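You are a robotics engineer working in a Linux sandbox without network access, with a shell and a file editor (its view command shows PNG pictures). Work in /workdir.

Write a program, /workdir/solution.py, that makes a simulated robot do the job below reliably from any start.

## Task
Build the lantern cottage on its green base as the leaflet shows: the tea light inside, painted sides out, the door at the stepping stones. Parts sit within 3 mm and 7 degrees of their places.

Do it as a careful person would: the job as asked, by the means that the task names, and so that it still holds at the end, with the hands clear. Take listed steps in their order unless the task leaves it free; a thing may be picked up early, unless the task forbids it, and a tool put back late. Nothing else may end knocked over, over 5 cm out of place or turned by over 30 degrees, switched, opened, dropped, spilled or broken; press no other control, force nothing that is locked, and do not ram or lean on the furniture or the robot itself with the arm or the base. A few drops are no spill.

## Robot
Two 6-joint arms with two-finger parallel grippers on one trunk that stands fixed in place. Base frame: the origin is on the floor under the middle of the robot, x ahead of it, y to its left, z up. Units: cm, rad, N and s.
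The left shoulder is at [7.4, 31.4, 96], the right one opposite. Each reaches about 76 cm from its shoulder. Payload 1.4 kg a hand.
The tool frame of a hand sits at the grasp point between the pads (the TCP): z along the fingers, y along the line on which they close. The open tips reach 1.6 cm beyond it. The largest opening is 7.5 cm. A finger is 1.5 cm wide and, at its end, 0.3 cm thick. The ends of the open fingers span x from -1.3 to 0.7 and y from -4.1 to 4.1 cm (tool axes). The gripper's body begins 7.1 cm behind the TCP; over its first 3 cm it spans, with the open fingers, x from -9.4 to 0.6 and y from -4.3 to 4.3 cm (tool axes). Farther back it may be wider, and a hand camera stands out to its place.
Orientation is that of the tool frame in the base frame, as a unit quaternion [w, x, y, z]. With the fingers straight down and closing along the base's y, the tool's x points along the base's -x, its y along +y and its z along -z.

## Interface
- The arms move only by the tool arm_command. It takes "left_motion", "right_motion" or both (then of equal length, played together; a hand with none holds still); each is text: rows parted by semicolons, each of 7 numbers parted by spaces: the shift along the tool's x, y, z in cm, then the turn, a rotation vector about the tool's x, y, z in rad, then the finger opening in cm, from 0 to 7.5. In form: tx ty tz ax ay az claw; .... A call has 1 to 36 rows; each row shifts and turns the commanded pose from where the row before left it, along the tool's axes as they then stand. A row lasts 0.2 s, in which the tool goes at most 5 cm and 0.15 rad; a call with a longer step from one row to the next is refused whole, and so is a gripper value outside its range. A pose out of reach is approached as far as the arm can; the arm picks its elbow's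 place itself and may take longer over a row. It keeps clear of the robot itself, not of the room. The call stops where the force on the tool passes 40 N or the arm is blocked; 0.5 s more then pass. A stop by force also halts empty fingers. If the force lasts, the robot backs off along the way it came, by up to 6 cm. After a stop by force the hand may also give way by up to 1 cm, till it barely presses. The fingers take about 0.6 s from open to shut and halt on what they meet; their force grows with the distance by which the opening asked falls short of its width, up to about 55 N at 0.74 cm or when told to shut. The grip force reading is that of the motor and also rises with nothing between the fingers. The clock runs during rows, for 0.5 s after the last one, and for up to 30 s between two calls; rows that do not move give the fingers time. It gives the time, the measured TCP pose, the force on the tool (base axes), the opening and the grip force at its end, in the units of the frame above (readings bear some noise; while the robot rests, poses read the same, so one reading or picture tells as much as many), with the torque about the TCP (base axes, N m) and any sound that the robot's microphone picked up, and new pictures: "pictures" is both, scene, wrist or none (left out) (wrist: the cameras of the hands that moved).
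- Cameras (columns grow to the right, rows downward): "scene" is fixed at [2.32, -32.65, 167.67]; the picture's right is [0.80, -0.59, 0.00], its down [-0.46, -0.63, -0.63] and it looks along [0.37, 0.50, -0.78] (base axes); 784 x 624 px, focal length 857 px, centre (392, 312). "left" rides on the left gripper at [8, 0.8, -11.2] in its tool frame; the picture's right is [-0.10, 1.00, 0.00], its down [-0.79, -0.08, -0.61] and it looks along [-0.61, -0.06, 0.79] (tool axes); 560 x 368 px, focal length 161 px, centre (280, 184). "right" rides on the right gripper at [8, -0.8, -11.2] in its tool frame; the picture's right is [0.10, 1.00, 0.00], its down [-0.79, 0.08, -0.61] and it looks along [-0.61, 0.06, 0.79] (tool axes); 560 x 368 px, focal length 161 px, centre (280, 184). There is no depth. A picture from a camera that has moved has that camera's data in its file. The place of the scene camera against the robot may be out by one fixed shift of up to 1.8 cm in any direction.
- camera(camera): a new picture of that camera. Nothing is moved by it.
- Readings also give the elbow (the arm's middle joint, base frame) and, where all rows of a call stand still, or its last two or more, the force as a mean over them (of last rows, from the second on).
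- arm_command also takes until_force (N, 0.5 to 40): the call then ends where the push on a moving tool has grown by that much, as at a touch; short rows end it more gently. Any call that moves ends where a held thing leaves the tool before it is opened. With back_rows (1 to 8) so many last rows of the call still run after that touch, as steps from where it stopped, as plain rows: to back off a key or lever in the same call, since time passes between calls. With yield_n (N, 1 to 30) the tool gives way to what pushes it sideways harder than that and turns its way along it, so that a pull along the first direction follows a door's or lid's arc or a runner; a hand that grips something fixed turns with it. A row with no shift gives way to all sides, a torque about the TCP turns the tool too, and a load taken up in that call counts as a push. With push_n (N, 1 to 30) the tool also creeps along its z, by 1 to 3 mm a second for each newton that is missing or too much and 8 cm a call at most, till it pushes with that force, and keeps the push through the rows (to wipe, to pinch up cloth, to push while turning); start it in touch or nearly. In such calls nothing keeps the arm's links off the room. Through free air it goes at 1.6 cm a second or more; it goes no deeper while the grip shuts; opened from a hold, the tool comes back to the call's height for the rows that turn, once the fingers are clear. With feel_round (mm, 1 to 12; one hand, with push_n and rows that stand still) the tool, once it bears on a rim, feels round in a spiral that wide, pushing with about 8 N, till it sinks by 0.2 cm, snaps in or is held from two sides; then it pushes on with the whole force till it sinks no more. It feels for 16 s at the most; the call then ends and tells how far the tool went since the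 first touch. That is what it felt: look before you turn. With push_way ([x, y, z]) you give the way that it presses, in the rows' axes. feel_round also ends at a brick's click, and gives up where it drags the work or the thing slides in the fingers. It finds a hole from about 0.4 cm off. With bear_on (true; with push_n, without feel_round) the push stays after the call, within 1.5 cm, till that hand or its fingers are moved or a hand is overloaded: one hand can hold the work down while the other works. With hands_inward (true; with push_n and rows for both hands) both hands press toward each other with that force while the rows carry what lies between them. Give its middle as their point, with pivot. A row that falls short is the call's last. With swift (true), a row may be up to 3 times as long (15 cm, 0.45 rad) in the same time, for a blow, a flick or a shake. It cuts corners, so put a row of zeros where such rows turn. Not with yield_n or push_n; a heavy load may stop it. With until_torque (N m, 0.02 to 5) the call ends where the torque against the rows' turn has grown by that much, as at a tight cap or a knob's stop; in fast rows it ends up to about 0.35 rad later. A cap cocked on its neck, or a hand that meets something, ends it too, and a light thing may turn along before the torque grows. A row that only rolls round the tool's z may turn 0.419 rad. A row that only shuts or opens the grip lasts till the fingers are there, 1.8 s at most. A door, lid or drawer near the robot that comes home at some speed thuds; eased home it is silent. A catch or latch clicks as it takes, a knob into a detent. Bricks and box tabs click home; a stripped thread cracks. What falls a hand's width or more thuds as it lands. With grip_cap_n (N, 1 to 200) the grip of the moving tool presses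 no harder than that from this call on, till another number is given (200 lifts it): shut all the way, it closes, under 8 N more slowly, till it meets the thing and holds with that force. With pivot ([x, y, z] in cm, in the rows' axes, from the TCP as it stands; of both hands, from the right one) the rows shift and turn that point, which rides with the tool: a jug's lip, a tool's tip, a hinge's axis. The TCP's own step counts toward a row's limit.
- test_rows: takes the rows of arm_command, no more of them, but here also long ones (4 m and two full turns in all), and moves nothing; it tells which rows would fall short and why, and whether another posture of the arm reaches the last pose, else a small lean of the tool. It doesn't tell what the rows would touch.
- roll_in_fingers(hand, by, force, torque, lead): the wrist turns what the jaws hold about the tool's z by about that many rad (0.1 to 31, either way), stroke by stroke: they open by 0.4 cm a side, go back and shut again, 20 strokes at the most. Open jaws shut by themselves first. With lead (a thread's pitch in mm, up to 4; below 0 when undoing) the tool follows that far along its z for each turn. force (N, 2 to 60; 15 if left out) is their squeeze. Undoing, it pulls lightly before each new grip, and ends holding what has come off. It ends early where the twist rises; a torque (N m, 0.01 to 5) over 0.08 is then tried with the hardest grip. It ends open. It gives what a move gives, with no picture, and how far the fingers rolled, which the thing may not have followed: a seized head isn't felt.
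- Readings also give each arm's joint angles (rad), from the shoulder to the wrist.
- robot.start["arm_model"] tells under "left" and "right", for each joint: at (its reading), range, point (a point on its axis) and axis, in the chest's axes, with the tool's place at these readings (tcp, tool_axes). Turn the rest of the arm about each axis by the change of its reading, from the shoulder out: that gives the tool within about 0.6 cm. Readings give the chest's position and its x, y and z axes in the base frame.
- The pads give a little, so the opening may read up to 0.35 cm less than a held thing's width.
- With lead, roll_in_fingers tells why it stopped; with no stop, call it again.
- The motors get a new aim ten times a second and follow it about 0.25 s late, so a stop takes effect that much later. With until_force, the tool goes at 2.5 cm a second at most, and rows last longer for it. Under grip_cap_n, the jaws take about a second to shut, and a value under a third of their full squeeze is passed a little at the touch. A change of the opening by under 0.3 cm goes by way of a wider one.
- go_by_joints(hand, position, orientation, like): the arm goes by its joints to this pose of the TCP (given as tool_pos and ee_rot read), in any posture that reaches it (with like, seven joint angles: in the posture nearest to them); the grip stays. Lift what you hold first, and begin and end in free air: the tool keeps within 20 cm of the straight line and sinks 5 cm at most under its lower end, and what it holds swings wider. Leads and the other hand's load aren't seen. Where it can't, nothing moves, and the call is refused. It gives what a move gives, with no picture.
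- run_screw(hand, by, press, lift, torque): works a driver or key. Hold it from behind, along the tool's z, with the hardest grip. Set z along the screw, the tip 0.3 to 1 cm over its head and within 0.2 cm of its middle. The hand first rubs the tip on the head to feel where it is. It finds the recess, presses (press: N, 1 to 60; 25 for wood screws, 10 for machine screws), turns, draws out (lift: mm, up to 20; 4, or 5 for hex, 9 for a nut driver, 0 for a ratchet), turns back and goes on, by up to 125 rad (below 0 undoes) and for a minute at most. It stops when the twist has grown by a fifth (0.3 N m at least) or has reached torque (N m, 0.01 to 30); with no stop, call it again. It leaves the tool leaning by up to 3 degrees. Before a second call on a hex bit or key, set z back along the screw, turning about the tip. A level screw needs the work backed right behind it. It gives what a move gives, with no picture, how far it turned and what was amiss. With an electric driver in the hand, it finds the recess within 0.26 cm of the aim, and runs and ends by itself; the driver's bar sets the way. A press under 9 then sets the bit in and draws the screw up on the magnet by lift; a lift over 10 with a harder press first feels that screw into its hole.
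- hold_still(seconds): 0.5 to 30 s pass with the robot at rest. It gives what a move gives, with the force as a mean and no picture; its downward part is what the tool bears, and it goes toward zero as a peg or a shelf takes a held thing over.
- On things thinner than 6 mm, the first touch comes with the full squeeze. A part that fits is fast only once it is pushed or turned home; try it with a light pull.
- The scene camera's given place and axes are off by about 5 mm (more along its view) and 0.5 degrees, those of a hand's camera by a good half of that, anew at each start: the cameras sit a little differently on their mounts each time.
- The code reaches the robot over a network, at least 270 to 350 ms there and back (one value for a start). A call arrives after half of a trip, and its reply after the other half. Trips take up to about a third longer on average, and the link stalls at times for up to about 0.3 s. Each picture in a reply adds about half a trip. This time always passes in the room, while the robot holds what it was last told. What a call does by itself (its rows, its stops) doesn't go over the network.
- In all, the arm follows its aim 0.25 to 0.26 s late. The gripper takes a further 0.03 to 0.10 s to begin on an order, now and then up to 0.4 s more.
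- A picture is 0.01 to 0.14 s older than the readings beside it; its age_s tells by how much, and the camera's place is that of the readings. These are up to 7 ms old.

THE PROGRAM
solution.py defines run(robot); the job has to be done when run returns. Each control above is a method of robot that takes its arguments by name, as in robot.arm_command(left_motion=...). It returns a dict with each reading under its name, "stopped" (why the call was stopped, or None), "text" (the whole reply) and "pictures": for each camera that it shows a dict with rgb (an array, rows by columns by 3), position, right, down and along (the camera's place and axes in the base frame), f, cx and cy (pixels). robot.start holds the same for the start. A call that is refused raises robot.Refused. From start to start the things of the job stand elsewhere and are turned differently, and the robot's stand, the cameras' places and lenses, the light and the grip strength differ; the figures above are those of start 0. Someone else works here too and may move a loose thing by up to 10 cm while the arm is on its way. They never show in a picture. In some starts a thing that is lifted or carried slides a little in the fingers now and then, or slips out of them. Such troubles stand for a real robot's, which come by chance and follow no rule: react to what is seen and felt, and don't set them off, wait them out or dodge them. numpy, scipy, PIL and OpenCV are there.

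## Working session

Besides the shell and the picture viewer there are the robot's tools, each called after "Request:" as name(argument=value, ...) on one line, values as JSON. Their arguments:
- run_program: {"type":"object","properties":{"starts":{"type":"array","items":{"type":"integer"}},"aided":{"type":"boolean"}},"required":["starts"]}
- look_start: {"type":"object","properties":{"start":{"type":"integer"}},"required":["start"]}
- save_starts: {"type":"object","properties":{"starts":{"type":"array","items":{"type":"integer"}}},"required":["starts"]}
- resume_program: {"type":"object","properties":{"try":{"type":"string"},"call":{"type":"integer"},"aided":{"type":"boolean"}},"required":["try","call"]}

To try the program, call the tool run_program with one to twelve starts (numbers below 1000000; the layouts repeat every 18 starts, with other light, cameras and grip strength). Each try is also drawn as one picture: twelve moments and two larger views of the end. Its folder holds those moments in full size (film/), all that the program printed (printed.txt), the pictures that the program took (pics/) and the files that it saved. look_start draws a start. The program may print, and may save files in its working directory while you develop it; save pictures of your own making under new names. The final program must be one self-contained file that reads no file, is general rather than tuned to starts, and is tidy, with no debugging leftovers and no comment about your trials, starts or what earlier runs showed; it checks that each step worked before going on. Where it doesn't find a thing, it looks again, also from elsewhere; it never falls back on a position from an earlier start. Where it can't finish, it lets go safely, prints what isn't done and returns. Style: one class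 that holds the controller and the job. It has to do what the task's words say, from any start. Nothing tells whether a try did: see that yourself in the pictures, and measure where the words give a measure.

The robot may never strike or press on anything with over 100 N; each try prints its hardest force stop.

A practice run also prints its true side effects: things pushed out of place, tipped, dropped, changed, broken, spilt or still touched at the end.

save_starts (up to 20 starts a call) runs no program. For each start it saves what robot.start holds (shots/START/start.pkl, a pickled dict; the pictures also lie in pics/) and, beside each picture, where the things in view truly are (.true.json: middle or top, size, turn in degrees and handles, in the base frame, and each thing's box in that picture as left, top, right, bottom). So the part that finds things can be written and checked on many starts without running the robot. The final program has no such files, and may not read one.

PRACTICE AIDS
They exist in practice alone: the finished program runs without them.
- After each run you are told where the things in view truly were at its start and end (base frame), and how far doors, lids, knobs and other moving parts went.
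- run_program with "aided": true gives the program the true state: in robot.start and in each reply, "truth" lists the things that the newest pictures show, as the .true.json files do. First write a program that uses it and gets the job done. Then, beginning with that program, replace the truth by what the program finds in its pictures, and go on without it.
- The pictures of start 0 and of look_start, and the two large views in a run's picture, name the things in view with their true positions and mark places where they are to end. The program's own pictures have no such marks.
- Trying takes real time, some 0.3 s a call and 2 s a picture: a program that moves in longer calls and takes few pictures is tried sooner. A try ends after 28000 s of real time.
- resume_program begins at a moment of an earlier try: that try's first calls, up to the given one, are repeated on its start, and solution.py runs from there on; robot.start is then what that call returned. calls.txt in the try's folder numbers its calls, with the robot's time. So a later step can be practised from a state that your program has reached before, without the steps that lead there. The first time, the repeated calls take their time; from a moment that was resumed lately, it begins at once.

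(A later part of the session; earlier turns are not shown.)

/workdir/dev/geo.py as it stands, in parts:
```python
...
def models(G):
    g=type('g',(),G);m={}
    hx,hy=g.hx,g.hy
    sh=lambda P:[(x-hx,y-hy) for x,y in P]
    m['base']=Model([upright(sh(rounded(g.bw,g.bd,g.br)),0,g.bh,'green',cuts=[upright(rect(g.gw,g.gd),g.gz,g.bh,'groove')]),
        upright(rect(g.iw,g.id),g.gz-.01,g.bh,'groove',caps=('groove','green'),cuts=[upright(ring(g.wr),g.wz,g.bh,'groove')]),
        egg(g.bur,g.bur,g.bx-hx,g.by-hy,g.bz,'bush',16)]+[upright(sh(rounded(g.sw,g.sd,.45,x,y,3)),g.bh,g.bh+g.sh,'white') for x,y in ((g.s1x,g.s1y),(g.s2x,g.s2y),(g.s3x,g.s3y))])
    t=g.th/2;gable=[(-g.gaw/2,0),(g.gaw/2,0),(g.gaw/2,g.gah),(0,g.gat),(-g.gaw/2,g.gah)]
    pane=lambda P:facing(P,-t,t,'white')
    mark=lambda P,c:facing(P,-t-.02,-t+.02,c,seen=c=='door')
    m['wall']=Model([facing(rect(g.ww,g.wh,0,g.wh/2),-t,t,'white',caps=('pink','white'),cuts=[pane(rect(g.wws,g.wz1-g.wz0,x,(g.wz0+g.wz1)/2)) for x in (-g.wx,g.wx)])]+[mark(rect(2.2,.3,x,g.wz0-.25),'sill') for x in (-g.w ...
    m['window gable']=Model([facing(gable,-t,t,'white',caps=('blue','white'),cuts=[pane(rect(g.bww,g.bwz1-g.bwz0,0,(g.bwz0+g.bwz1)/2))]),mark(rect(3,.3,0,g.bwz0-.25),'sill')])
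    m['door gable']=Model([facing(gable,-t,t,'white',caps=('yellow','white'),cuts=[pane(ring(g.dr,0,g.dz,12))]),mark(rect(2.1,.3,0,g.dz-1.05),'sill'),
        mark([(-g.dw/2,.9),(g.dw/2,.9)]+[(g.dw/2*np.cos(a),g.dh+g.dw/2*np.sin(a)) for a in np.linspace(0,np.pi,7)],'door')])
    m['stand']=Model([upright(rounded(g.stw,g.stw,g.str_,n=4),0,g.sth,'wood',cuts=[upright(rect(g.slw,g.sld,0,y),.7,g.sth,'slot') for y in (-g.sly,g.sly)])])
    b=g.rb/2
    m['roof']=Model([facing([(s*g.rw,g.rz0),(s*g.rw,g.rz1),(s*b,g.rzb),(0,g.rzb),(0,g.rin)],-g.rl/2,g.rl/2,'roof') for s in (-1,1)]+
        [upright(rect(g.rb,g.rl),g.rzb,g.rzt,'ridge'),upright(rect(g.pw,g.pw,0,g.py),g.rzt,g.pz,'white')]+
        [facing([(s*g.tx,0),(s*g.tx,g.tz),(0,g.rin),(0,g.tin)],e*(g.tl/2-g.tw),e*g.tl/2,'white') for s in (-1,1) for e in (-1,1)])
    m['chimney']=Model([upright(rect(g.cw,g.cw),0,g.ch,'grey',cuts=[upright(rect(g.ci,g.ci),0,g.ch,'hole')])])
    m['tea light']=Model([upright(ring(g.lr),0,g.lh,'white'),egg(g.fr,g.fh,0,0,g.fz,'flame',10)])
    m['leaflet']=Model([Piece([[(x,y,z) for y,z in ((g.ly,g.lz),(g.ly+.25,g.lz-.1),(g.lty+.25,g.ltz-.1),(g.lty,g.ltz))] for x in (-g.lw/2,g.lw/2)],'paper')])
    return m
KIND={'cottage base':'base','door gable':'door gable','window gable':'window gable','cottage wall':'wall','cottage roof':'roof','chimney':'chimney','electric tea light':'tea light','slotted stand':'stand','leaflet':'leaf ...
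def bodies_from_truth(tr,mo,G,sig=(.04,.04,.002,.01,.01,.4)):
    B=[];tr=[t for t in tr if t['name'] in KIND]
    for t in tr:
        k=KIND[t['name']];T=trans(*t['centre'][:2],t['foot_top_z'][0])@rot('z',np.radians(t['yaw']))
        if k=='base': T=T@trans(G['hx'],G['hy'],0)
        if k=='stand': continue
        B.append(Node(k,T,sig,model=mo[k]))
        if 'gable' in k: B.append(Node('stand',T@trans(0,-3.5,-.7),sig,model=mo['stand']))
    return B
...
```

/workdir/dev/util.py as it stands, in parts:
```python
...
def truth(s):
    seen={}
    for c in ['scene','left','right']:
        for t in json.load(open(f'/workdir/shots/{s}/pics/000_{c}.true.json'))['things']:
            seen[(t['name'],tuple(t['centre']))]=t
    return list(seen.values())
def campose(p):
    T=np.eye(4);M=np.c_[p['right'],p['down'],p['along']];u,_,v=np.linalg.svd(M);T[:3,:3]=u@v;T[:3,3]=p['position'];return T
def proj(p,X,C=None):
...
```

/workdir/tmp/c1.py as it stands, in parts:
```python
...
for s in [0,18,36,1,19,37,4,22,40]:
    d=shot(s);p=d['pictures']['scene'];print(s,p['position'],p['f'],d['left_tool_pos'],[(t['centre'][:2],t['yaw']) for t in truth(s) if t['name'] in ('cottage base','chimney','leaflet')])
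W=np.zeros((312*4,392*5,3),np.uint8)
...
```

```bash
mkdir -p /workdir/src && cd /workdir && cat > src/a_core.py <<'E'
"""Builds the lantern cottage with two soft arms.

Every thing of the kit has a small solid model. The models are fitted to the edges in the
cameras' pictures, which tells both where the things are and how far each hand truly lies from
its reading. Units are cm and rad; a pose is a 4 x 4 matrix, and most functions take stacks.
"""
from itertools import product
from types import SimpleNamespace as Record

import cv2
import numpy as np
from scipy.spatial.transform import Rotation

DEG = np.pi / 180
TABLE = 74.0
SIDE = {"left": 1, "right": -1}
OTHER = {"left": "right", "right": "left"}
OPEN = 7.5


# ---------------------------------------------------------------- poses

def shift(x=0.0, y=0.0, z=0.0):
    place = np.stack(np.broadcast_arrays(x, y, z), -1)
    pose = np.tile(np.eye(4), place.shape[:-1] + (1, 1))
    pose[..., :3, 3] = place
    return pose


def turn(axis, angle):
    i, j = {"x": (1, 2), "y": (2, 0), "z": (0, 1)}[axis]
    pose = np.tile(np.eye(4), np.shape(angle) + (1, 1))
    pose[..., i, i] = pose[..., j, j] = np.cos(angle)
    pose[..., j, i] = np.sin(angle)
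    pose[..., i, j] = -np.sin(angle)
    return pose


def inverse(pose):
    back = pose.copy()
    back[..., :3, :3] = np.swapaxes(pose[..., :3, :3], -1, -2)
    back[..., :3, 3:] = -back[..., :3, :3] @ pose[..., :3, 3:]
    return back


def carry(pose, points):
    return points @ np.swapaxes(pose[..., :3, :3], -1, -2) + pose[..., None, :3, 3]


def step(six):
    """The pose of a shift followed by a rotation vector."""
    pose = shift(six[..., 0], six[..., 1], six[..., 2])
    pose[..., :3, :3] = Rotation.from_rotvec(six[..., 3:]).as_matrix()
    return pose


def between(first, second):
    """The step from one pose to another, in the first one's axes."""
    pose = inverse(first) @ second
    return np.concatenate([pose[..., :3, 3], Rotation.from_matrix(pose[..., :3, :3]).as_rotvec()], -1)


def nudge(pose, six):
    """The pose shifted and turned on the spot, in the base's axes."""
    moved = step(six)
    moved[..., :3, :3] = moved[..., :3, :3] @ pose[..., :3, :3]
    moved[..., :3, 3] += pose[..., :3, 3]
    return moved


def offset(first, second):
    """The nudge that takes one pose to another."""
    spin = Rotation.from_matrix(second[..., :3, :3] @ np.swapaxes(first[..., :3, :3], -1, -2))
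    return np.concatenate([second[..., :3, 3] - first[..., :3, 3], spin.as_rotvec()], -1)


def about(point, pose):
    """The pose's turn made about a point in place of the origin."""
    return shift(*point) @ pose @ inverse(shift(*point))


def spread(*six):
    """A covariance from three deviations in cm and three in degrees."""
    return np.diag(np.square(np.r_[six[:3], np.multiply(six[3:], DEG)]))


def size(vectors):
    return np.linalg.norm(vectors, axis=-1)


# ---------------------------------------------------------------- the arm

DOWN = np.diag([-1.0, 1.0, -1.0, 1.0])
UPPER_ARM, FOREARM, ELBOW_KINK = 26.4, np.hypot(24.5, 6.0), np.arctan2(6.0, 24.5)
JOINT_LOW = np.array([-1.6, -1.2, 0.24, -1.536, -1.536, -2.059])
JOINT_HIGH = np.array([1.6, 1.9, 2.7, 1.536, 1.536, 2.059])


def pointing(x, y, z, yaw=0.0, tilt=0.0):
    """A tool pose with the fingers down, tilted away from the hand's camera."""
    return shift(x, y, z) @ turn("z", yaw) @ turn("y", -tilt) @ DOWN


def links(hand, joints):
    """The frames of the elbow, the wrist's two bends and the tool."""
    q = np.moveaxis(joints, -1, 0)
    elbow = shift(6, 30 * SIDE[hand], 96) @ turn("z", q[0]) @ shift(2) @ turn("y", q[1]) @ shift(z=UPPER_ARM)
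    pitch = elbow @ turn("y", q[2] - np.pi / 2) @ shift(24.5, 0, 6) @ turn("y", q[3] - np.pi / 2)
    swing = pitch @ shift(z=-7.4) @ turn("x", q[4])
    return elbow, pitch, swing, swing @ turn("z", q[5]) @ shift(-4.4, 0, -16.63) @ DOWN


def solve(hand, pose):
    """The joints for a tool pose, and about how many cm it lies inside the arm's limits."""
    x, y, z, place = (pose[..., :3, i] for i in range(4))
    wrist = place - 4.4 * x - 16.63 * z - (6, 30 * SIDE[hand], 96)
    heading = np.arctan2(wrist[..., 1], wrist[..., 0])
    c, s = np.cos(heading), np.sin(heading)
    swing = np.arcsin(np.clip(c * z[..., 1] - s * z[..., 0], -1, 1))
    pitch = np.arctan2(-z[..., 2], c * z[..., 0] + s * z[..., 1])
    out = size(wrist[..., :2]) - 2 - 7.4 * np.cos(pitch)
    up = wrist[..., 2] + 7.4 * np.sin(pitch)
    span = np.hypot(out, up)
    bend = np.arccos(np.clip((span**2 - UPPER_ARM**2 - FOREARM**2) / (2 * UPPER_ARM * FOREARM), -1, 1))
    lift = np.arctan2(out, up) - np.arctan2(FOREARM * np.sin(bend), UPPER_ARM + FOREARM * np.cos(bend))
    ahead = np.stack([c * np.sin(pitch), s * np.sin(pitch), np.cos(pitch)], -1)
    roll = np.arctan2(-(ahead * y).sum(-1), -(ahead * x).sum(-1))
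    elbow = bend + ELBOW_KINK
    joints = np.stack([heading, lift, elbow, pitch - lift - elbow + np.pi / 2, swing, roll], -1)
    free = np.minimum(joints - JOINT_LOW, JOINT_HIGH - joints).min(-1)
    return joints, np.minimum(UPPER_ARM + FOREARM - span, 25 * free)


def read_pose(reply, hand):
    w, *xyz = reply[hand + "_ee_rot"]
    pose = shift(*reply[hand + "_tool_pos"])
    pose[:3, :3] = Rotation.from_quat([*xyz, w]).as_matrix()
    return pose


def camera_pose(picture):
    u, _, v = np.linalg.svd(np.c_[picture["right"], picture["down"], picture["along"]])
    pose = shift(*picture["position"])
    pose[:3, :3] = u @ v
    return pose


# ---------------------------------------------------------------- solid models

COLOURS = {
    "table": (100, 88, 128), "green": (92, 138, 94), "groove": (45, 75, 48), "bush": (42, 100, 70),
    "white": (185, 183, 182), "roof": (140, 68, 62), "ridge": (110, 55, 52), "pink": (160, 95, 118),
    "yellow": (150, 118, 45), "blue": (75, 105, 140), "wood": (125, 90, 55), "slot": (45, 32, 22),
    "grey": (120, 120, 140), "hole": (35, 33, 42), "flame": (190, 125, 45), "door": (115, 38, 30),
    "sill": (75, 42, 28), "dark": (38, 38, 40), "paper": (160, 155, 150), "any": (110, 110, 110),
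}
PAINT = {name: i for i, name in enumerate(COLOURS)}
HULL_WAYS = np.array([way for way in product((-1.0, 0.0, 1.0), repeat=3) if 0 < np.abs(way).sum() < 3])
HULL_WAYS /= size(HULL_WAYS)[:, None]


def loft(rings, paint, caps=None, cuts=(), drawn=True):
    """A convex solid through rings of points, less the solids in cuts."""
    rings = np.array(rings, float)
    count, n = rings.shape[:2]
    points = rings.reshape(-1, 3)
    middle = points.mean(0)
    faces = [[i * n + j, i * n + (j + 1) % n, (i + 1) * n + (j + 1) % n, (i + 1) * n + j]
             for i in range(count - 1) for j in range(n)]
    paints = [paint] * len(faces) + list(caps or (paint, paint))
    faces += [list(range(n)), list(range((count - 1) * n, count * n))]
    normals, meeting = [], {}
    for index, face in enumerate(faces):
        corners = points[face]
        normal = np.cross(corners, np.roll(corners, -1, 0)).sum(0)
        normals.append(normal / size(normal) * np.sign(normal @ (corners.mean(0) - middle)))
        for ends in zip(face, face[1:] + face[:1]):
            meeting.setdefault(tuple(sorted(ends)), []).append(index)
    normals = np.array(normals)
    return Record(points=points, normals=normals, cuts=list(cuts), drawn=drawn,
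                  levels=np.array([(points[face] @ normal).max() for face, normal in zip(faces, normals)]),
                  paints=np.array([PAINT[name] for name in paints]),
                  edges=points[np.array(list(meeting))], flanks=normals[np.array(list(meeting.values()))],
                  middle=middle, radius=size(points - middle).max())


def upright(outline, low, high, paint, **more):
    return loft([[(x, y, z) for x, y in outline] for z in (low, high)], paint, **more)


def facing(outline, front, back, paint, **more):
    return loft([[(x, y, z) for x, z in outline] for y in (front, back)], paint, **more)


def box(width, height, x=0.0, y=0.0):
    return [(x + i * width / 2, y + j * height / 2) for i, j in ((-1, -1), (1, -1), (1, 1), (-1, 1))]


def ring(radius, x=0.0, y=0.0, n=24):
    return [(x + radius * np.cos(a), y + radius * np.sin(a)) for a in np.arange(n) * 2 * np.pi / n]


def rounded(width, height, radius, x=0.0, y=0.0, n=5):
    return [(cx + radius * np.cos(a), cy + radius * np.sin(a))
            for k, (cx, cy) in enumerate(box(width - 2 * radius, height - 2 * radius, x, y))
            for a in (k + 2 + np.linspace(0, 1, n)) * np.pi / 2]


def egg(radius, half_height, x, y, z, paint, n):
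    return loft([[(u, v, z - half_height * np.cos(a)) for u, v in ring(radius * np.sin(a), x, y, n)]
                 for a in np.linspace(0.25, np.pi - 0.25, 7)], paint)


def model(*solids):
    drawn = [part for solid in solids if solid.drawn for part in [solid] + solid.cuts]
    flanks = np.concatenate([part.flanks for part in drawn])
    points = np.concatenate([solid.points for solid in solids])
    middle = (points.min(0) + points.max(0)) / 2
    rims = np.concatenate([solid.edges for solid in solids if solid.radius > 1.7] + [solids[0].edges])
    outline = (rims[:, :1] + np.linspace(0, 1, 9)[:, None] * (rims[:, 1:] - rims[:, :1])).reshape(-1, 3)
    outline = np.concatenate([points, outline])
    return Record(solids=solids, edges=np.concatenate([part.edges for part in drawn]), flanks=flanks,
                  smooth=(flanks[:, 0] * flanks[:, 1]).sum(1) > 0.8, points=points,
                  middle=middle, radius=size(points - middle).max(),
                  hulls=np.array([(solid.points @ HULL_WAYS.T).max(0) for solid in solids]),
                  outline=outline[np.unique(np.round(outline / 1.1), axis=0, return_index=True)[1]])


# The base's origin is under the middle of the house, with the stepping stones toward its -y.
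# A panel's origin is the middle of its foot, with the painted side toward its -y.
LAWN, GROOVE_FLOOR, WELL_FLOOR = 1.93, 1.11, 1.17
GABLE_OUTLINE = [(-4.4, 0), (4.4, 0), (4.4, 6.17), (0, 10.57), (-4.4, 6.17)]


def panel(outline, paint, windows, marks):
    cuts = [facing(window, -0.59, 0.59, "white") for window in windows]
    return model(facing(outline, -0.59, 0.59, "white", caps=(paint, "white"), cuts=cuts),
                 *[facing(mark, -0.61, -0.57, colour, drawn=colour == "door") for mark, colour in marks])


MODELS = {
    "base": model(
        upright(rounded(17.6, 15.6, 1.97, 1.99, -1.19), 0, LAWN, "green",
                cuts=[upright(box(8.91, 10.12), GROOVE_FLOOR, LAWN, "groove")]),
        upright(box(6.28, 7.46), GROOVE_FLOOR - 0.01, LAWN, "groove", caps=("groove", "green"),
                cuts=[upright(ring(1.99), WELL_FLOOR, LAWN, "groove")]),
        egg(1.47, 1.47, 8.2, -5.99, 2.85, "bush", 16),
        *[upright(rounded(2.12, 0.98, 0.45, x, y, 3), LAWN, LAWN + 0.06, "white")
          for x, y in ((0.02, -5.88), (0.32, -7.09), (-0.18, -8.3))]),
    "wall": panel(box(7.5, 6.08, 0, 3.04), "pink", [box(1.58, 2.02, x, 3.75) for x in (-1.7, 1.7)],
                  [(box(2.2, 0.3, x, 2.49), "sill") for x in (-1.7, 1.7)]),
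    "window gable": panel(GABLE_OUTLINE, "blue", [box(2.4, 2.4, 0, 3.96)], [(box(3, 0.3, 0, 2.51), "sill")]),
    "door gable": panel(GABLE_OUTLINE, "yellow", [ring(0.78, 0, 6.95, 12)],
                        [(box(2.1, 0.3, 0, 5.9), "sill"),
                         ([(-1.19, 0.9), (1.19, 0.9)] + ring(1.19, 0, 3.54, 12)[:7], "door")]),
    "stand": model(upright(rounded(11, 11, 0.49, n=4), 0, 1.52, "wood",
                           cuts=[upright(box(9.2, 1.45, 0, y), 0.7, 1.52, "slot") for y in (-3.5, 3.5)])),
    "roof": model(
        *[facing([(s * 5.4, 0.63), (s * 5.4, 1.52), (s * 0.67, 6.22), (0, 6.22), (0, 6)], -5.8, 5.8, "roof")
          for s in (-1, 1)],
        upright(box(1.34, 11.6), 6.22, 7.79, "ridge"),
        upright(box(1.17, 1.17, 0, 3.59), 7.79, 8.89, "white"),
        *[facing([(s * 5.37, 0), (s * 5.37, 0.62), (0, 6), (0, 5.34)], end * 5.17, end * 5.8, "white")
          for s in (-1, 1) for end in (-1, 1)]),
    "chimney": model(upright(box(2.33, 2.33), 0, 2.78, "grey", cuts=[upright(box(1.32, 1.32), 0, 2.78, "hole")])),
    "tea light": model(upright(ring(1.9), 0, 1.9, "white"), egg(0.4, 0.82, 0, 0, 2.54, "flame", 10)),
    "leaflet": model(loft([[(x, y, z) for y, z in ((-9.69, 0.43), (-9.44, 0.33), (5.6, 26.36), (5.35, 26.46))]
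                           for x in (-21, 21)], "paper")),
}

# A finger's cross-sections: height along the tool, back edge, inner face, outer face.
FINGER = np.array([(1.45, -0.55, 0.0, 0.3), (-0.55, -2.3, 0.04, 0.58),
                   (-2.5, -4.05, 0.16, 1.29), (-5.0, -7.0, 0.33, 2.35)])


def hand_model(opening):
    solids = [upright(box(10.1, 8.6, -4.35), -9.4, -5.9, "dark", drawn=False),
              upright(ring(3, -4.4, 0, 8), -20, -9.4, "dark", drawn=False)]
    for s in (-1, 1):
        rings = [[(x, s * (opening / 2 + y), z) for x, y in ((0.6, inner), (0.6, outer), (back, outer), (back, inner))]
                 for z, back, inner, outer in FINGER]
        solids += [loft(rings[k:k + 2], "dark") for k in range(3)]
        solids.append(upright(box(10.1, 2.1, -4.35, s * (opening / 2 + 1.45)), -6.8, -4.9, "dark", drawn=False))
    return model(*solids)


def hand_balls(opening):
    """Balls (x, y, z, radius) that fill the gripper and its camera."""
    balls = [(x, y, -7.6, 1.9) for x in (-7.8, -5.6, -3.3, -1.1) for y in (-2.7, -0.9, 0.9, 2.7)]
    balls += [(-4.4, 0, z, 3.5) for z in (-11, -14, -17)] + [(9, 0, -12, 2.6), (5, 0, -13, 1.6), (1.5, 0, -13, 1.6)]
    for z in (1.3, 0.6, -0.3, -1.3, -2.4, -3.6, -5.0):
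        back, inner, outer = (np.interp(-z, -FINGER[:, 0], FINGER[:, k]) for k in (1, 2, 3))
        radius = (outer - inner) / 2
        for x in np.linspace(back + radius, 0.6 - radius, 2 + int(-back / 1.4)):
            balls += [(x, s * (opening / 2 + inner + radius), z, radius) for s in (-1, 1)]
    return np.array(balls + [(-8.3, s * (opening / 2 + 1.4), -5.9, 1.2) for s in (-1, 1)])


def arm_balls(hand, joints):
    """The middles and radii of balls along the wrist and the forearm."""
    elbow, pitch, swing, _ = (frame[..., None, :3, 3] for frame in links(hand, joints))
    along = np.linspace(0, 1, 5)[:, None]
    return np.concatenate([swing, pitch + along * (elbow - pitch)], -2), np.full(6, 4.5)


def distance(shape, pose, points, reach):
    """How far points are from a model at least; only those within reach are told exactly."""
    local = (points - pose[:3, 3]) @ pose[:3, :3]
    gap = size(local - shape.middle) - shape.radius
    near = gap < reach
    if shape is MODELS["leaflet"]:
        sheet = shape.solids[0]
        gap[near] = (local[near] @ sheet.normals.T - sheet.levels).max(-1)
    else:
        gap[near] = ((local[near] @ HULL_WAYS.T)[:, None] - shape.hulls).max(-1).min(-1)
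    return gap
E
cat > tmp/p0.py <<'E'
import sys,time;sys.path.insert(0,'dev');sys.path.insert(0,'src')
import util
from a_core import *
for s in range(18):
    tr=util.truth(s)+util.truth(s+18)+util.truth(s+36)
    seen={}
    for t in tr: seen[(t['name'],tuple(t['centre']))]=t
    print(s,' | '.join('%s %.0f,%.0f,%.0f'%(t['name'].replace('cottage ','')[:6],*t['centre'][:2],t['yaw']) for t in sorted(seen.values(),key=lambda t:t['name']) if t['name'] not in ('slotted stand',)))
print(len(hand_balls(3)),{k:len(m.outline) for k,m in MODELS.items()})
E
python tmp/p0.py
```

```text
Traceback (most recent call last):
  File "/workdir/tmp/p0.py", line 8, in <module>
    print(s,' | '.join('%s %.0f,%.0f,%.0f'%(t['name'].replace('cottage ','')[:6],*t['centre'][:2],t['yaw']) for t in sorted(seen.values(),key=lambda t:t['name']) if t['name'] not in ('slotted stand',)))
            ~~~~~~~~~~^^^^^^^^^^^^^^^^^^^^^^^^^^^^^^^^^^^^^^^^^^^^^^^^^^^^^^^^^^^^^^^^^^^^^^^^^^^^^^^^^^^^^^^^^^^^^^^^^^^^^^^^^^^^^^^^^^^^^^^^^^^^^^^^^^^^^^^^^^^^^^^^^^^^^^^^^^^^^^^^^^^^^^^^^^^^^^^^^^^
  File "/workdir/tmp/p0.py", line 8, in <genexpr>
    print(s,' | '.join('%s %.0f,%.0f,%.0f'%(t['name'].replace('cottage ','')[:6],*t['centre'][:2],t['yaw']) for t in sorted(seen.values(),key=lambda t:t['name']) if t['name'] not in ('slotted stand',)))
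                                                                                                  ~^^^^^^^
KeyError: 'yaw'
```

```bash
cd /workdir && sed -i "s/t\['yaw'\]) for/t.get('yaw',0)) for/" tmp/p0.py && python tmp/p0.py
```

```text
0 chimne 62,-0,0 | base 44,16,101 | roof 43,53,-67 | wall 49,35,-80 | wall 48,-2,-87 | door -15,72,0 | door g 56,36,-80 | door l 14,72,0 | electr 38,-7,29 | leafle 77,28,-93 | window 54,-2,-87
1 chimne 40,-1,-42 | base 54,2,-102 | roof 50,44,-68 | wall 49,24,-111 | wall 55,-18,-97 | door g 55,22,-111 | electr 44,-17,-74 | window 62,-19,-97
2 chimne 50,-18,-142 | base 44,13,178 | roof 37,51,-146 | wall 49,34,-99 | wall 50,-3,-90 | door g 56,33,-99 | door l 9,67,0 | electr 40,-2,161 | window 57,-3,-90
3 chimne 38,-12,53 | base 52,-3,-167 | roof 45,33,178 | wall 44,18,-88 | wall 53,-22,-95 | door g 51,18,-88 | electr 39,-25,150 | window 60,-23,-95
4 chimne 62,-24,97 | base 54,8,-86 | roof 62,42,-174 | wall 50,25,-90 | wall 48,-11,-127 | door -15,62,0 | door g 57,25,-90 | door l 14,62,0 | electr 52,-31,31 | window 54,-15,-127
5 chimne 41,-21,-129 | base 47,14,91 | roof 46,55,-96 | wall 46,33,-69 | wall 53,-3,-109 | door g 52,36,-69 | electr 44,-8,155 | leafle 70,28,-91 | window 60,-6,-109
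6 chimne 55,-22,-105 | base 56,8,-8 | roof 46,46,-146 | wall 50,26,-86 | wall 52,-11,-87 | door -15,62,0 | door g 57,26,-86 | door l 14,62,0 | electr 39,-8,24 | window 59,-11,-87
7 chimne 49,-31,-91 | base 49,4,91 | roof 37,40,138 | wall 45,23,-89 | wall 48,-15,-100 | door g 52,23,-89 | electr 34,-10,-36 | leafle 71,-6,-84 | window 55,-16,-100
8 chimne 61,6,121 | base 48,10,-171 | roof 42,37,14 | wall 53,31,-88 | wall 46,-8,-96 | door g 60,32,-88 | electr 36,-7,100 | window 53,-8,-96
9 chimne 36,-8,118 | base 53,2,-87 | roof 43,29,164 | wall 56,24,-71 | wall 49,-18,-79 | door -15,57,0 | door g 62,26,-71 | door l 14,57,0 | electr 64,-30,-64 | window 56,-17,-79
10 chimne 58,-10,174 | base 45,2,100 | roof 42,38,-62 | wall 48,21,-83 | wall 47,-21,-84 | door g 55,21,-83 | electr 37,-19,150 | leafle 74,-1,-94 | window 54,-20,-84
11 chimne 36,2,-142 | base 48,18,-85 | roof 33,37,-15 | wall 47,36,-102 | wall 46,-1,-106 | door g 54,35,-102 | electr 28,22,-146 | leafle 70,21,-94 | window 53,-3,-106
12 chimne 35,1,60 | base 44,15,178 | roof 44,53,-105 | wall 49,33,-70 | wall 47,-12,-83 | door g 56,35,-70 | door l 9,67,0 | electr 39,-9,16 | window 54,-12,-83
13 chimne 37,3,-25 | base 54,11,-87 | roof 38,45,-161 | wall 49,35,-97 | wall 52,-11,-91 | door g 56,34,-97 | electr 41,-15,-125 | window 59,-11,-91
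14 chimne 36,-9,39 | base 49,9,176 | roof 59,48,-69 | wall 47,31,-113 | wall 49,-8,-110 | door -15,62,0 | door g 54,28,-113 | door l 14,62,0 | electr 44,-25,18 | window 56,-11,-110
15 chimne 38,-20,6 | base 44,-6,89 | roof 39,18,-155 | wall 50,11,-89 | wall 49,-25,-91 | door g 57,11,-89 | electr 31,-31,-68 | window 56,-25,-91
16 chimne 41,-11,26 | base 49,5,-23 | roof 39,43,-36 | wall 48,28,-95 | wall 50,-14,-118 | door g 55,27,-95 | electr 32,-3,-119 | leafle 73,10,-92 | window 56,-17,-118
17 chimne 40,-14,5 | base 44,15,94 | roof 53,56,176 | wall 54,40,-90 | wall 52,-4,-96 | door -15,72,0 | door g 61,40,-90 | door l 14,72,0 | electr 40,-4,119 | leafle 77,23,-89 | window 59,-4,-96
78 {'base': 203, 'wall': 54, 'window gable': 69, 'door gable': 81, 'stand': 64, 'roof': 126, 'chimney': 24, 'tea light': 42, 'leaflet': 36}
```

```bash
cd /workdir && cat > tmp/p1.py <<'E'
import sys,time;sys.path.insert(0,'dev');sys.path.insert(0,'src')
import util
from a_core import *
np.set_printoptions(precision=1,suppress=True,linewidth=200)
def world(s):
    tr=util.truth(s)+util.truth(s+18)+util.truth(s+36);W={}
    for t in tr:
        if 'yaw' not in t or 'door'==t['name'][:4] and 'gable' not in t['name'] or 'stand' in t['name']: continue
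        T=shift(*t['centre'][:2],t['foot_top_z'][0])@turn('z',t['yaw']*DEG);n=t['name'].replace('cottage ','').replace('electric ','')
        if n=='wall': continue
        if n=='base': T=T@shift(-1.99,1.19)
        W[n]=(MODELS[n],T)
        if 'gable' in n:
            k=n.split()[0];W[k+' stand']=(MODELS['stand'],T@shift(0,-3.5,-.7));W[k+' wall']=(MODELS['wall'],T@shift(0,-7,0))
    if 'leaflet' not in W: W['leaflet']=(MODELS['leaflet'],shift(max(W['window gable'][1][0,3],W['door gable'][1][0,3])+16,W['base'][1][1,3],74)@turn('z',-np.pi/2))
    return W
def clear(W,hand,poses,opening):
    b=hand_balls(opening);q,sl=solve(hand,poses);ab,ar=arm_balls(hand,q)
    P=np.concatenate([carry(poses,b[:,:3]),ab],-2);r=np.r_[b[:,3],ar]
    g=P[...,2]-TABLE
    for m,T in W.values(): g=np.minimum(g,distance(m,T,P,8))
    return (g-r).min(-1),sl
def grasps(kind):
    if kind=='wall': spots=[(u,4.9) for u in (-1.2,0,1.2)];yaws=[0,180]
    elif 'gable' in kind: spots=[(0,8.3),(0,7.2),(1.5,6.9),(-1.5,6.9),(2.8,5.7),(-2.8,5.7)];yaws=[0,180]
    elif kind=='roof': spots=[(u,7.95) for u in (-1.5,0,1.5)];yaws=[90,270]
    elif kind=='chimney': spots=[(0,2.)];yaws=[0,90,180,270]
    else: spots=[(0,2.4),(0,2.7)];yaws=range(0,360,20)
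    return np.array([(u,z,y,t) for u,z in spots for y in yaws for t in range(-30,71,10)])
def pen(c,sl): return np.maximum(0,6-sl)**2*.15+np.where(sl<2,20,0)+np.maximum(0,1.2-c)**2*4+np.where(c<.1,20,0)
for s in range(18):
    W=world(s);B=W['base'][1];print('layout',s)
    for name in ['tea light','window gable','window wall','door wall','door gable','roof','chimney']:
        kind='wall' if 'wall' in name else name
        if kind=='tea light': goals=B@shift(z=1.17)@turn('z',np.arange(18)*20*DEG)
        if kind=='window gable': goals=[B@shift(0,4.39,1.11)@turn('z',np.pi)]
        if name=='window wall': goals=[B@shift(k*3.8,0,1.11)@turn('z',k*np.pi/2) for k in (-1,1)]
        if name=='door wall': goals=[B@shift(k*3.8,0,1.11)@turn('z',k*np.pi/2) for k in [(1,-1)[gi]]]
        if kind=='door gable': goals=[B@shift(0,-4.39,1.11)]
        if kind=='roof': goals=[B@shift(z=5.7)]
        if kind=='chimney': goals=B@shift(0,3.59,5.7+7.79)@turn('z',np.arange(4)*np.pi/2)
        goals=np.array(goals);g=grasps(kind);G=turn('z',g[:,2]*DEG)@pointing(0,0,g[:,1],0,g[:,3]*DEG);G=(shift(0,g[:,0]) if kind=='roof' else shift(g[:,0]))@G
        pan=kind=='wall' or 'gable' in kind
        l1=np.array([0,-5,5,-10,10,-14,14] if pan else [0]);l2=np.array([0,-3,3,-6,6] if pan else [0])
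        op={'tea light':6.5,'chimney':5,'roof':4.5}.get(kind,4);th={'tea light':3.8,'chimney':2.3}.get(kind,1.2)
        best=[]
        for h in SIDE:
            A=(W[name][1]@turn('x',l1*DEG))[None]@G[:,None];c,sl=clear(W,h,A,op);sl=np.minimum(sl,solve(h,shift(z=2.5)@A)[1])
            c1=pen(c,sl)+(l1/8)**2;i1=c1.argmin(1)
            W2={k:v for k,v in W.items() if k!=name}
            Z=(goals[:,None]@turn('x',l2*DEG)).reshape(-1,4,4)[None]@G[:,None];cz,sz=clear(W2,h,Z,th+1.5);sz=np.minimum(sz,solve(h,shift(z=3)@Z)[1])
            c2=pen(cz,sz)+np.tile((l2/3)**2,len(goals));i2=c2.argmin(1)
            tot=c1.min(1)+c2.min(1)+((g[:,3]-10)/25)**2+(g[:,0]/1.5)**2;k=tot.argmin()
            best.append((tot[k],h,g[k],l1[i1[k]],l2[i2[k]%len(l2)],i2[k]//len(l2),sl[k,i1[k]],c[k,i1[k]],sz[k,i2[k]],cz[k,i2[k]]))
        b=min(best,key=lambda b:b[0]);gi=b[5];W[name]=(W[name][0],goals[gi])
        print('  %-13s %5.1f %-5s %-26s lean %3d %3d goal %2d  pick slack %4.1f clr %4.1f   place slack %4.1f clr %4.1f'%(name,*b),'<<<<' if b[0]>10 else '')
E
time python tmp/p1.py
```

```text
layout 0
  tea light       2.5 left  [  0.    2.7 180.    0. ]  lean   0   0 goal  0  pick slack  4.8 clr  1.2   place slack  9.0 clr  0.5 
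  window gable    3.5 left  [ 0.   7.2  0.  50. ]      lean   0   0 goal  0  pick slack  3.5 clr  1.4   place slack 11.4 clr  3.7 
  window wall     1.4 left  [ 0.   4.9  0.  20. ]      lean   5   0 goal  0  pick slack  4.4 clr  0.9   place slack 11.9 clr  1.0 
  door wall       0.0 left  [  0.    4.9 180.   10. ]  lean   0   0 goal  0  pick slack  8.8 clr  1.4   place slack 12.8 clr  1.4 
  door gable      2.0 left  [  0.    7.2 180.   10. ]  lean   5   0 goal  0  pick slack  4.2 clr  0.7   place slack  6.7 clr  1.8 
  roof           59.4 left  [ 1.5  8.  90.   0. ]      lean   0   0 goal  0  pick slack  2.3 clr  1.4   place slack -9.5 clr  1.6 <<<<
  chimney        27.7 right [ 0.  2.  0. 40.]          lean   0   0 goal  3  pick slack  0.7 clr  0.6   place slack  4.3 clr  1.3 <<<<
layout 1
  tea light       3.5 right [ 0.   2.7 40.  40. ]      lean   0   0 goal  5  pick slack 15.8 clr  1.3   place slack  5.2 clr  0.5 
  window gable   67.6 right [ 0.   7.2  0.  50. ]      lean   5  -6 goal  0  pick slack -9.8 clr  0.6   place slack  2.4 clr  1.2 <<<<
  window wall     5.5 right [  0.    4.9 180.   60. ]  lean   0   0 goal  0  pick slack  7.3 clr  1.2   place slack  2.8 clr  1.6 
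  door wall       4.2 left  [ 0.   4.9  0.  30. ]      lean   0   0 goal  0  pick slack  2.6 clr  1.4   place slack  3.0 clr  0.9 
  door gable      5.2 left  [  0.    7.2 180.    0. ]  lean   5   3 goal  0  pick slack  3.7 clr  0.7   place slack  2.6 clr  1.8 
  roof            1.4 left  [ 0.  8. 90. 40.]          lean   0   0 goal  0  pick slack 17.8 clr  1.4   place slack  6.2 clr  2.6 
  chimney         5.1 left  [ 0.  2.  0. 40.]          lean   0   0 goal  1  pick slack 16.3 clr  0.6   place slack  2.3 clr  1.3 
layout 2
  tea light       2.3 left  [ 0.   2.7 60.   0. ]      lean   0   0 goal  0  pick slack  6.8 clr  1.1   place slack  8.9 clr  0.5 
  window gable    5.9 left  [ 0.   7.2  0.  60. ]      lean   0   0 goal  0  pick slack  2.4 clr  1.4   place slack 11.3 clr  3.5 
  window wall     1.6 left  [ 0.   4.9  0.  40. ]      lean   0   0 goal  1  pick slack  5.0 clr  1.1   place slack 15.7 clr  1.5 
  door wall       0.2 left  [0.  4.9 0.  0. ]          lean   0   0 goal  0  pick slack  8.6 clr  1.4   place slack  5.3 clr  1.5 
  door gable      1.5 left  [  0.    7.2 180.   30. ]  lean   0   0 goal  0  pick slack  3.6 clr  1.4   place slack 16.6 clr  1.9 
  roof            0.1 left  [ 0.  8. 90. 10.]          lean   0   0 goal  0  pick slack 12.9 clr  1.3   place slack  5.3 clr  2.8 
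  chimney         4.2 right [ 0.  2. 90. 40.]          lean   0   0 goal  2  pick slack 10.9 clr  0.6   place slack  3.3 clr  1.3 
layout 3
  tea light       3.0 right [  0.    2.7 140.   30. ]  lean   0   0 goal  3  pick slack 13.9 clr  1.2   place slack  6.1 clr  0.4 
  window gable   31.9 right [-1.5  6.9  0.  20. ]      lean   5   0 goal  0  pick slack -1.3 clr  0.7   place slack  3.3 clr  3.4 <<<<
  window wall     2.2 right [  0.    4.9 180.   20. ]  lean   0   3 goal  1  pick slack  5.6 clr  1.4   place slack  3.5 clr  1.1 
  door wall      38.9 left  [  1.2   4.9   0.  -20. ]  lean   0   0 goal  0  pick slack  6.9 clr  1.4   place slack -4.6 clr  1.4 <<<<
  door gable      7.7 right [  0.    7.2 180.   60. ]  lean   5   0 goal  0  pick slack  2.4 clr  0.6   place slack 14.3 clr  1.8 
  roof           26.5 left  [ 0.  8. 90. 40.]          lean   0   0 goal  0  pick slack  2.8 clr  1.4   place slack  1.1 clr  2.6 <<<<
  chimney         4.7 right [ 0.  2.  0. 40.]          lean   0   0 goal  2  pick slack  6.8 clr  0.6   place slack  7.5 clr  0.6 
layout 4
  tea light       4.3 right [ 0.   2.7  0.  50. ]      lean   0   0 goal  6  pick slack 15.5 clr  0.9   place slack  5.6 clr  0.6 
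  window gable   74.4 right [  2.8   5.7 180.    0. ]  lean   5  -6 goal  0  pick slack  2.2 clr  0.8   place slack -11.0 clr  2.4 <<<<
  window wall     5.8 right [  1.2   4.9 180.   60. ]  lean   0   0 goal  0  pick slack 11.0 clr  1.2   place slack  3.3 clr  1.6 
  door wall       1.1 left  [ 0.   4.9  0.  30. ]      lean   0   0 goal  0  pick slack  8.8 clr  1.4   place slack  5.4 clr  0.9 
  door gable      2.5 left  [ 0.   7.2  0.  20. ]      lean   5   0 goal  0  pick slack  4.0 clr  0.7   place slack  4.9 clr  1.9 
  roof           43.8 left  [ 0.  8. 90. 30.]          lean   0   0 goal  0  pick slack -6.4 clr  1.3   place slack  5.0 clr  2.5 <<<<
  chimney        36.5 right [  0.   2. 270.  50.]      lean   0   0 goal  2  pick slack 12.4 clr  0.2   place slack -2.2 clr  1.3 <<<<
layout 5
  tea light       3.0 left  [  0.    2.7 140.   30. ]  lean   0   0 goal  1  pick slack  7.2 clr  1.2   place slack  8.8 clr  0.4 
  window gable    2.9 right [  0.    7.2 180.   50. ]  lean   0   0 goal  0  pick slack  4.6 clr  1.4   place slack  9.4 clr  3.4 
  window wall     9.1 left  [  0.    4.9 180.    0. ]  lean  14   0 goal  1  pick slack  3.2 clr  0.1   place slack  5.6 clr  1.5 
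  door wall       0.0 left  [ 0.   4.9  0.  10. ]      lean   0   0 goal  0  pick slack 12.5 clr  1.4   place slack  6.1 clr  1.4 
  door gable      0.7 left  [  0.    7.2 180.   20. ]  lean   0   0 goal  0  pick slack  4.4 clr  1.4   place slack  5.0 clr  1.9 
  roof           58.8 left  [  1.5   8.  270.    0. ]  lean   0   0 goal  0  pick slack -9.6 clr  1.4   place slack  3.1 clr  1.7 <<<<
  chimney         4.4 left  [ 0.  2. 90. 40.]          lean   0   0 goal  2  pick slack  3.0 clr  0.6   place slack 16.6 clr  1.3 
layout 6
  tea light       3.0 left  [  0.    2.7 260.   20. ]  lean   0   0 goal  4  pick slack  6.2 clr  1.2   place slack  4.6 clr  0.4 
  window gable   11.6 right [  0.    7.2 180.   70. ]  lean   5   0 goal  0  pick slack  2.2 clr  0.6   place slack  2.4 clr  1.4 <<<<
  window wall     2.6 right [  0.    4.9 180.   50. ]  lean   0   0 goal  0  pick slack  6.7 clr  1.4   place slack  5.7 clr  1.6 
  door wall      29.1 left  [  0.    4.9 180.   20. ]  lean   0  -3 goal  0  pick slack  7.0 clr  1.2   place slack -1.1 clr  0.9 <<<<
  door gable      2.9 left  [ 0.   7.2  0.  30. ]      lean   5   0 goal  0  pick slack  4.0 clr  0.6   place slack  6.0 clr  1.9 
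  roof           25.7 left  [  0.   8.  90. -20.]      lean   0   0 goal  0  pick slack  5.4 clr  1.3   place slack  0.7 clr  2.3 <<<<
  chimney        35.1 right [ 0.  2. 90. 50.]          lean   0   0 goal  0  pick slack 17.9 clr  0.2   place slack -1.6 clr  1.3 <<<<
layout 7
  tea light       2.7 left  [ 0.   2.7  0.  20. ]      lean   0   0 goal 11  pick slack  7.9 clr  1.2   place slack  6.2 clr  0.4 
  window gable    0.9 right [  0.    7.2 180.   30. ]  lean   0   0 goal  0  pick slack  4.6 clr  1.4   place slack  7.3 clr  3.0 
  window wall     4.1 right [ -1.2   4.9 180.   30. ]  lean   0   0 goal  1  pick slack 11.3 clr  1.4   place slack  2.7 clr  0.7 
  door wall       1.9 left  [ 0.   4.9  0.  20. ]      lean   0   0 goal  0  pick slack 13.5 clr  1.4   place slack  2.8 clr  1.0 
  door gable      3.5 left  [  0.    7.2 180.   30. ]  lean   0  -3 goal  0  pick slack  3.8 clr  1.4   place slack  3.3 clr  1.9 
  roof            0.6 left  [  0.   8. 270.  30.]      lean   0   0 goal  0  pick slack  8.8 clr  1.3   place slack  6.2 clr  2.5 
  chimney         2.7 right [ 0.  2.  0. 30.]          lean   0   0 goal  3  pick slack  9.1 clr  0.5   place slack  5.4 clr  1.3 
layout 8
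  tea light       2.3 left  [  0.    2.7 100.    0. ]  lean   0   0 goal 15  pick slack  6.0 clr  1.2   place slack  5.3 clr  0.5 
  window gable    6.0 left  [ 0.   7.2  0.  60. ]      lean   0   0 goal  0  pick slack  2.3 clr  1.4   place slack 16.4 clr  3.5 
  window wall     3.3 left  [-1.2  4.9  0.  40. ]      lean   5   0 goal  1  pick slack  7.5 clr  0.7   place slack 14.3 clr  1.5 
  door wall       1.4 left  [  0.    4.9 180.   30. ]  lean   0   0 goal  0  pick slack  5.0 clr  1.4   place slack  4.9 clr  0.9 
  door gable     25.4 left  [  0.    7.2 180.   10. ]  lean   5   0 goal  0  pick slack  0.9 clr  0.7   place slack  5.3 clr  1.8 <<<<
  roof            0.6 left  [ 0.  8. 90. 30.]          lean   0   0 goal  0  pick slack  6.9 clr  1.3   place slack  5.8 clr  2.5 
  chimney        35.0 left  [  0.   2. 270.  30.]      lean   0   0 goal  2  pick slack -2.0 clr  0.2   place slack  3.5 clr  1.3 <<<<
layout 9
  tea light       3.4 right [ 0.   2.7 80.  40. ]      lean   0   0 goal  2  pick slack  6.8 clr  1.2   place slack  6.4 clr  0.5 
  window gable   42.3 right [  0.    7.2 180.  -10. ]  lean   5  -6 goal  0  pick slack  2.2 clr  0.7   place slack -3.7 clr  2.5 <<<<
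  window wall     1.7 right [ 0.   4.9  0.  40. ]      lean   0   0 goal  1  pick slack  4.7 clr  1.4   place slack  6.3 clr  1.5 
  door wall      31.5 left  [  1.2   4.9 180.   20. ]  lean   5   3 goal  0  pick slack -1.6 clr  0.9   place slack  4.9 clr  1.0 <<<<
  door gable      4.8 left  [ 0.   7.2  0.  40. ]      lean   5   0 goal  0  pick slack  2.6 clr  0.6   place slack  7.4 clr  1.8 
  roof            4.7 left  [ 0.  8. 90. 30.]          lean   0   0 goal  0  pick slack  2.1 clr  1.3   place slack  2.6 clr  2.5 
  chimney         4.5 left  [  0.   2. 180.  40.]      lean   0   0 goal  3  pick slack 16.9 clr  0.6   place slack  2.9 clr  1.3 
layout 10
  tea light       2.6 right [  0.    2.7 140.    0. ]  lean   0   0 goal 13  pick slack 16.0 clr  1.2   place slack  4.4 clr  0.5 
  window gable    1.1 right [  0.    7.2 180.   20. ]  lean   0   0 goal  0  pick slack  3.5 clr  1.4   place slack  8.2 clr  3.5 
  window wall     0.3 right [ 0.   4.9  0.  10. ]      lean   0   0 goal  0  pick slack 10.3 clr  1.4   place slack  4.7 clr  1.4 
  door wall       0.4 left  [  0.    4.9 180.   10. ]  lean   0   0 goal  0  pick slack  4.3 clr  1.4   place slack  6.1 clr  1.4 
  door gable      4.5 left  [  0.    7.2 180.   20. ]  lean   5   0 goal  0  pick slack  3.1 clr  0.7   place slack  2.8 clr  1.9 
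  roof           33.1 left  [  1.5   8.   90.  -10. ]  lean   0   0 goal  0  pick slack  5.7 clr  1.3   place slack -2.8 clr  1.7 <<<<
  chimney         2.7 right [  0.   2. 180.  30.]      lean   0   0 goal  1  pick slack  5.3 clr  0.5   place slack  9.8 clr  1.3 
layout 11
  tea light       2.2 left  [ 0.   2.7 80.   0. ]      lean   0   0 goal  3  pick slack  7.6 clr  1.2   place slack  6.5 clr  0.5 
  window gable   15.1 left  [ -2.8   5.7 180.    0. ]  lean  10  -3 goal  0  pick slack  2.1 clr  0.1   place slack  2.5 clr  2.6 <<<<
  window wall     1.5 left  [ 0.   4.9  0.  30. ]      lean   0   0 goal  1  pick slack  4.4 clr  1.4   place slack 14.0 clr  0.9 
  door wall       1.1 left  [  0.    4.9 180.   30. ]  lean   0   0 goal  0  pick slack 13.6 clr  1.4   place slack 16.7 clr  0.9 
  door gable      0.2 left  [0.  7.2 0.  0. ]          lean   0   0 goal  0  pick slack  5.3 clr  1.4   place slack  9.5 clr  1.7 
  roof            0.2 left  [ 0.  8. 90. 10.]          lean   0   0 goal  0  pick slack 11.2 clr  1.3   place slack  5.0 clr  2.8 
  chimney         2.5 left  [ 0.  2.  0. 20.]          lean   0   0 goal  1  pick slack  6.8 clr  0.5   place slack  4.9 clr  1.3 
layout 12
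  tea light       2.7 left  [  0.    2.7 300.   20. ]  lean   0   0 goal  6  pick slack  6.3 clr  1.2   place slack  6.9 clr  0.4 
  window gable    4.8 left  [ 0.   7.2  0.  60. ]      lean   0   0 goal  0  pick slack  3.8 clr  1.4   place slack  9.3 clr  3.5 
  window wall     2.3 left  [ 0.   4.9  0.  40. ]      lean   0   0 goal  1  pick slack  3.6 clr  1.4   place slack 16.5 clr  1.5 
  door wall       0.2 left  [0.  4.9 0.  0. ]          lean   0   0 goal  0  pick slack  7.7 clr  1.4   place slack  6.3 clr  1.5 
  door gable      1.6 left  [  0.    7.2 180.    0. ]  lean   5   0 goal  0  pick slack  5.4 clr  0.7   place slack  6.0 clr  1.7 
  roof            0.0 left  [ 0.  8. 90. 10.]          lean   0   0 goal  0  pick slack  6.8 clr  1.3   place slack  6.6 clr  2.8 
  chimney         2.3 left  [  0.   2. 270.  20.]      lean   0   0 goal  2  pick slack 16.2 clr  0.5   place slack  6.1 clr  1.3 
layout 13
  tea light       3.4 left  [ 0.   2.7 40.  40. ]      lean   0   0 goal  0  pick slack  6.3 clr  1.3   place slack 12.2 clr  0.5 
  window gable   87.7 left  [  0.    7.2 180.  -20. ]  lean   5  -6 goal  0  pick slack -5.6 clr  0.7   place slack -5.8 clr  3.0 <<<<
  window wall     6.0 left  [-1.2  4.9  0.  50. ]      lean   5   0 goal  1  pick slack  3.8 clr  0.6   place slack 15.1 clr  1.6 
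  door wall       1.1 left  [  0.    4.9 180.   30. ]  lean   0   0 goal  0  pick slack 10.3 clr  1.4   place slack 10.0 clr  0.9 
  door gable      2.5 left  [ 0.   7.2  0.  10. ]      lean   5   0 goal  0  pick slack  4.2 clr  0.7   place slack  4.1 clr  1.8 
  roof            0.7 left  [ 0.  8. 90. 30.]          lean   0   0 goal  0  pick slack  5.5 clr  1.3   place slack  6.1 clr  2.5 
  chimney         3.1 left  [ 0.  2.  0. 40.]          lean   0   0 goal  1  pick slack 11.3 clr  0.6   place slack  6.4 clr  1.3 
layout 14
  tea light       3.4 right [ 0.   2.7  0.  40. ]      lean   0   0 goal 11  pick slack  7.6 clr  1.3   place slack  6.7 clr  0.5 
  window gable   41.4 left  [ 0.   8.3  0.  70. ]      lean   5   0 goal  0  pick slack -3.5 clr  0.6   place slack 14.7 clr  2.1 <<<<
  window wall     4.6 right [ -1.2   4.9 180.   30. ]  lean   0   3 goal  1  pick slack  9.1 clr  1.4   place slack  2.8 clr  0.7 
  door wall       2.8 left  [  0.    4.9   0.  -10. ]  lean   0  -3 goal  0  pick slack  5.7 clr  1.4   place slack  3.3 clr  1.3 
  door gable      0.2 left  [  0.    7.2 180.   20. ]  lean   0   0 goal  0  pick slack  5.7 clr  1.4   place slack  7.3 clr  1.9 
  roof            1.8 left  [ 0.  8. 90. 40.]          lean   0   0 goal  0  pick slack  8.5 clr  1.4   place slack  4.4 clr  2.6 
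  chimney         4.3 left  [  0.   2. 270.  40.]      lean   0   0 goal  2  pick slack 16.8 clr  0.6   place slack  3.2 clr  1.3 
layout 15
  tea light       2.2 right [0.  2.7 0.  0. ]          lean   0   0 goal  0  pick slack  9.1 clr  1.2   place slack  7.6 clr  0.5 
  window gable    2.0 right [  0.    7.2 180.   10. ]  lean   5   0 goal  0  pick slack  4.1 clr  0.7   place slack 12.1 clr  3.5 
  window wall     0.0 right [ 0.   4.9  0.  10. ]      lean   0   0 goal  0  pick slack  8.8 clr  1.4   place slack 11.1 clr  1.4 
  door wall       5.0 left  [  0.    4.9 180.   10. ]  lean  -5   0 goal  0  pick slack  2.1 clr  0.9   place slack  2.3 clr  1.4 
  door gable     40.0 left  [  1.5   6.9 180.   20. ]  lean   5  -6 goal  0  pick slack -2.7 clr  0.7   place slack  2.4 clr  1.2 <<<<
  roof            5.1 right [  0.   8. 270.  60.]      lean   0   0 goal  0  pick slack  3.7 clr  0.9   place slack 10.0 clr  2.7 
  chimney         2.0 right [ 0.  2.  0. 10.]          lean   0   0 goal  3  pick slack 16.5 clr  0.5   place slack  8.4 clr  1.3 
layout 16
  tea light       2.2 left  [0.  2.7 0.  0. ]          lean   0   0 goal  5  pick slack  9.5 clr  1.2   place slack  6.6 clr  0.5 
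  window gable    9.1 right [  0.    8.3 180.   70. ]  lean   0  -3 goal  0  pick slack 14.1 clr  1.4   place slack  2.0 clr  2.5 
  window wall     1.1 right [  0.    4.9 180.   30. ]  lean   0   0 goal  0  pick slack 11.4 clr  1.4   place slack  6.1 clr  0.9 
  door wall       2.5 left  [  0.    4.9 180.   10. ]  lean   0  -3 goal  0  pick slack  9.9 clr  1.4   place slack  2.9 clr  1.3 
  door gable      1.9 left  [ 0.   7.2  0.  20. ]      lean   5   0 goal  0  pick slack  5.0 clr  0.7   place slack  7.7 clr  1.9 
  roof            1.5 left  [ 0.  8. 90.  0.]          lean   0   0 goal  0  pick slack 12.8 clr  1.4   place slack  3.0 clr  2.7 
  chimney         4.6 left  [  0.   2. 270.  30.]      lean   0   0 goal  1  pick slack  7.4 clr  0.5   place slack 10.1 clr  0.5 
layout 17
  tea light       2.2 left  [  0.    2.7 100.    0. ]  lean   0   0 goal  2  pick slack  5.7 clr  1.2   place slack  9.9 clr  0.5 
  window gable    5.2 right [  0.    7.2 180.   60. ]  lean   0   0 goal  0  pick slack  3.1 clr  1.4   place slack 13.0 clr  3.4 
  window wall     7.8 left  [ 1.2  4.9  0.  30. ]      lean  10   0 goal  0  pick slack  3.3 clr  0.4   place slack 15.1 clr  0.7 
  door wall       0.7 left  [  0.    4.9 180.   10. ]  lean   5   0 goal  0  pick slack  5.9 clr  0.9   place slack 12.5 clr  1.4 
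  door gable     27.6 left  [  0.    7.2 180.   30. ]  lean   5   0 goal  0  pick slack  0.0 clr  0.6   place slack  9.9 clr  1.9 <<<<
  roof            1.8 left  [  0.   8. 270.  40.]      lean   0   0 goal  0  pick slack  4.5 clr  1.4   place slack 15.6 clr  2.6 
  chimney         3.0 left  [  0.   2. 270.  30.]      lean   0   0 goal  0  pick slack  4.5 clr  0.5   place slack 16.6 clr  1.3 
real	0m59.273s
user	1m21.551s
sys	0m12.391s
```

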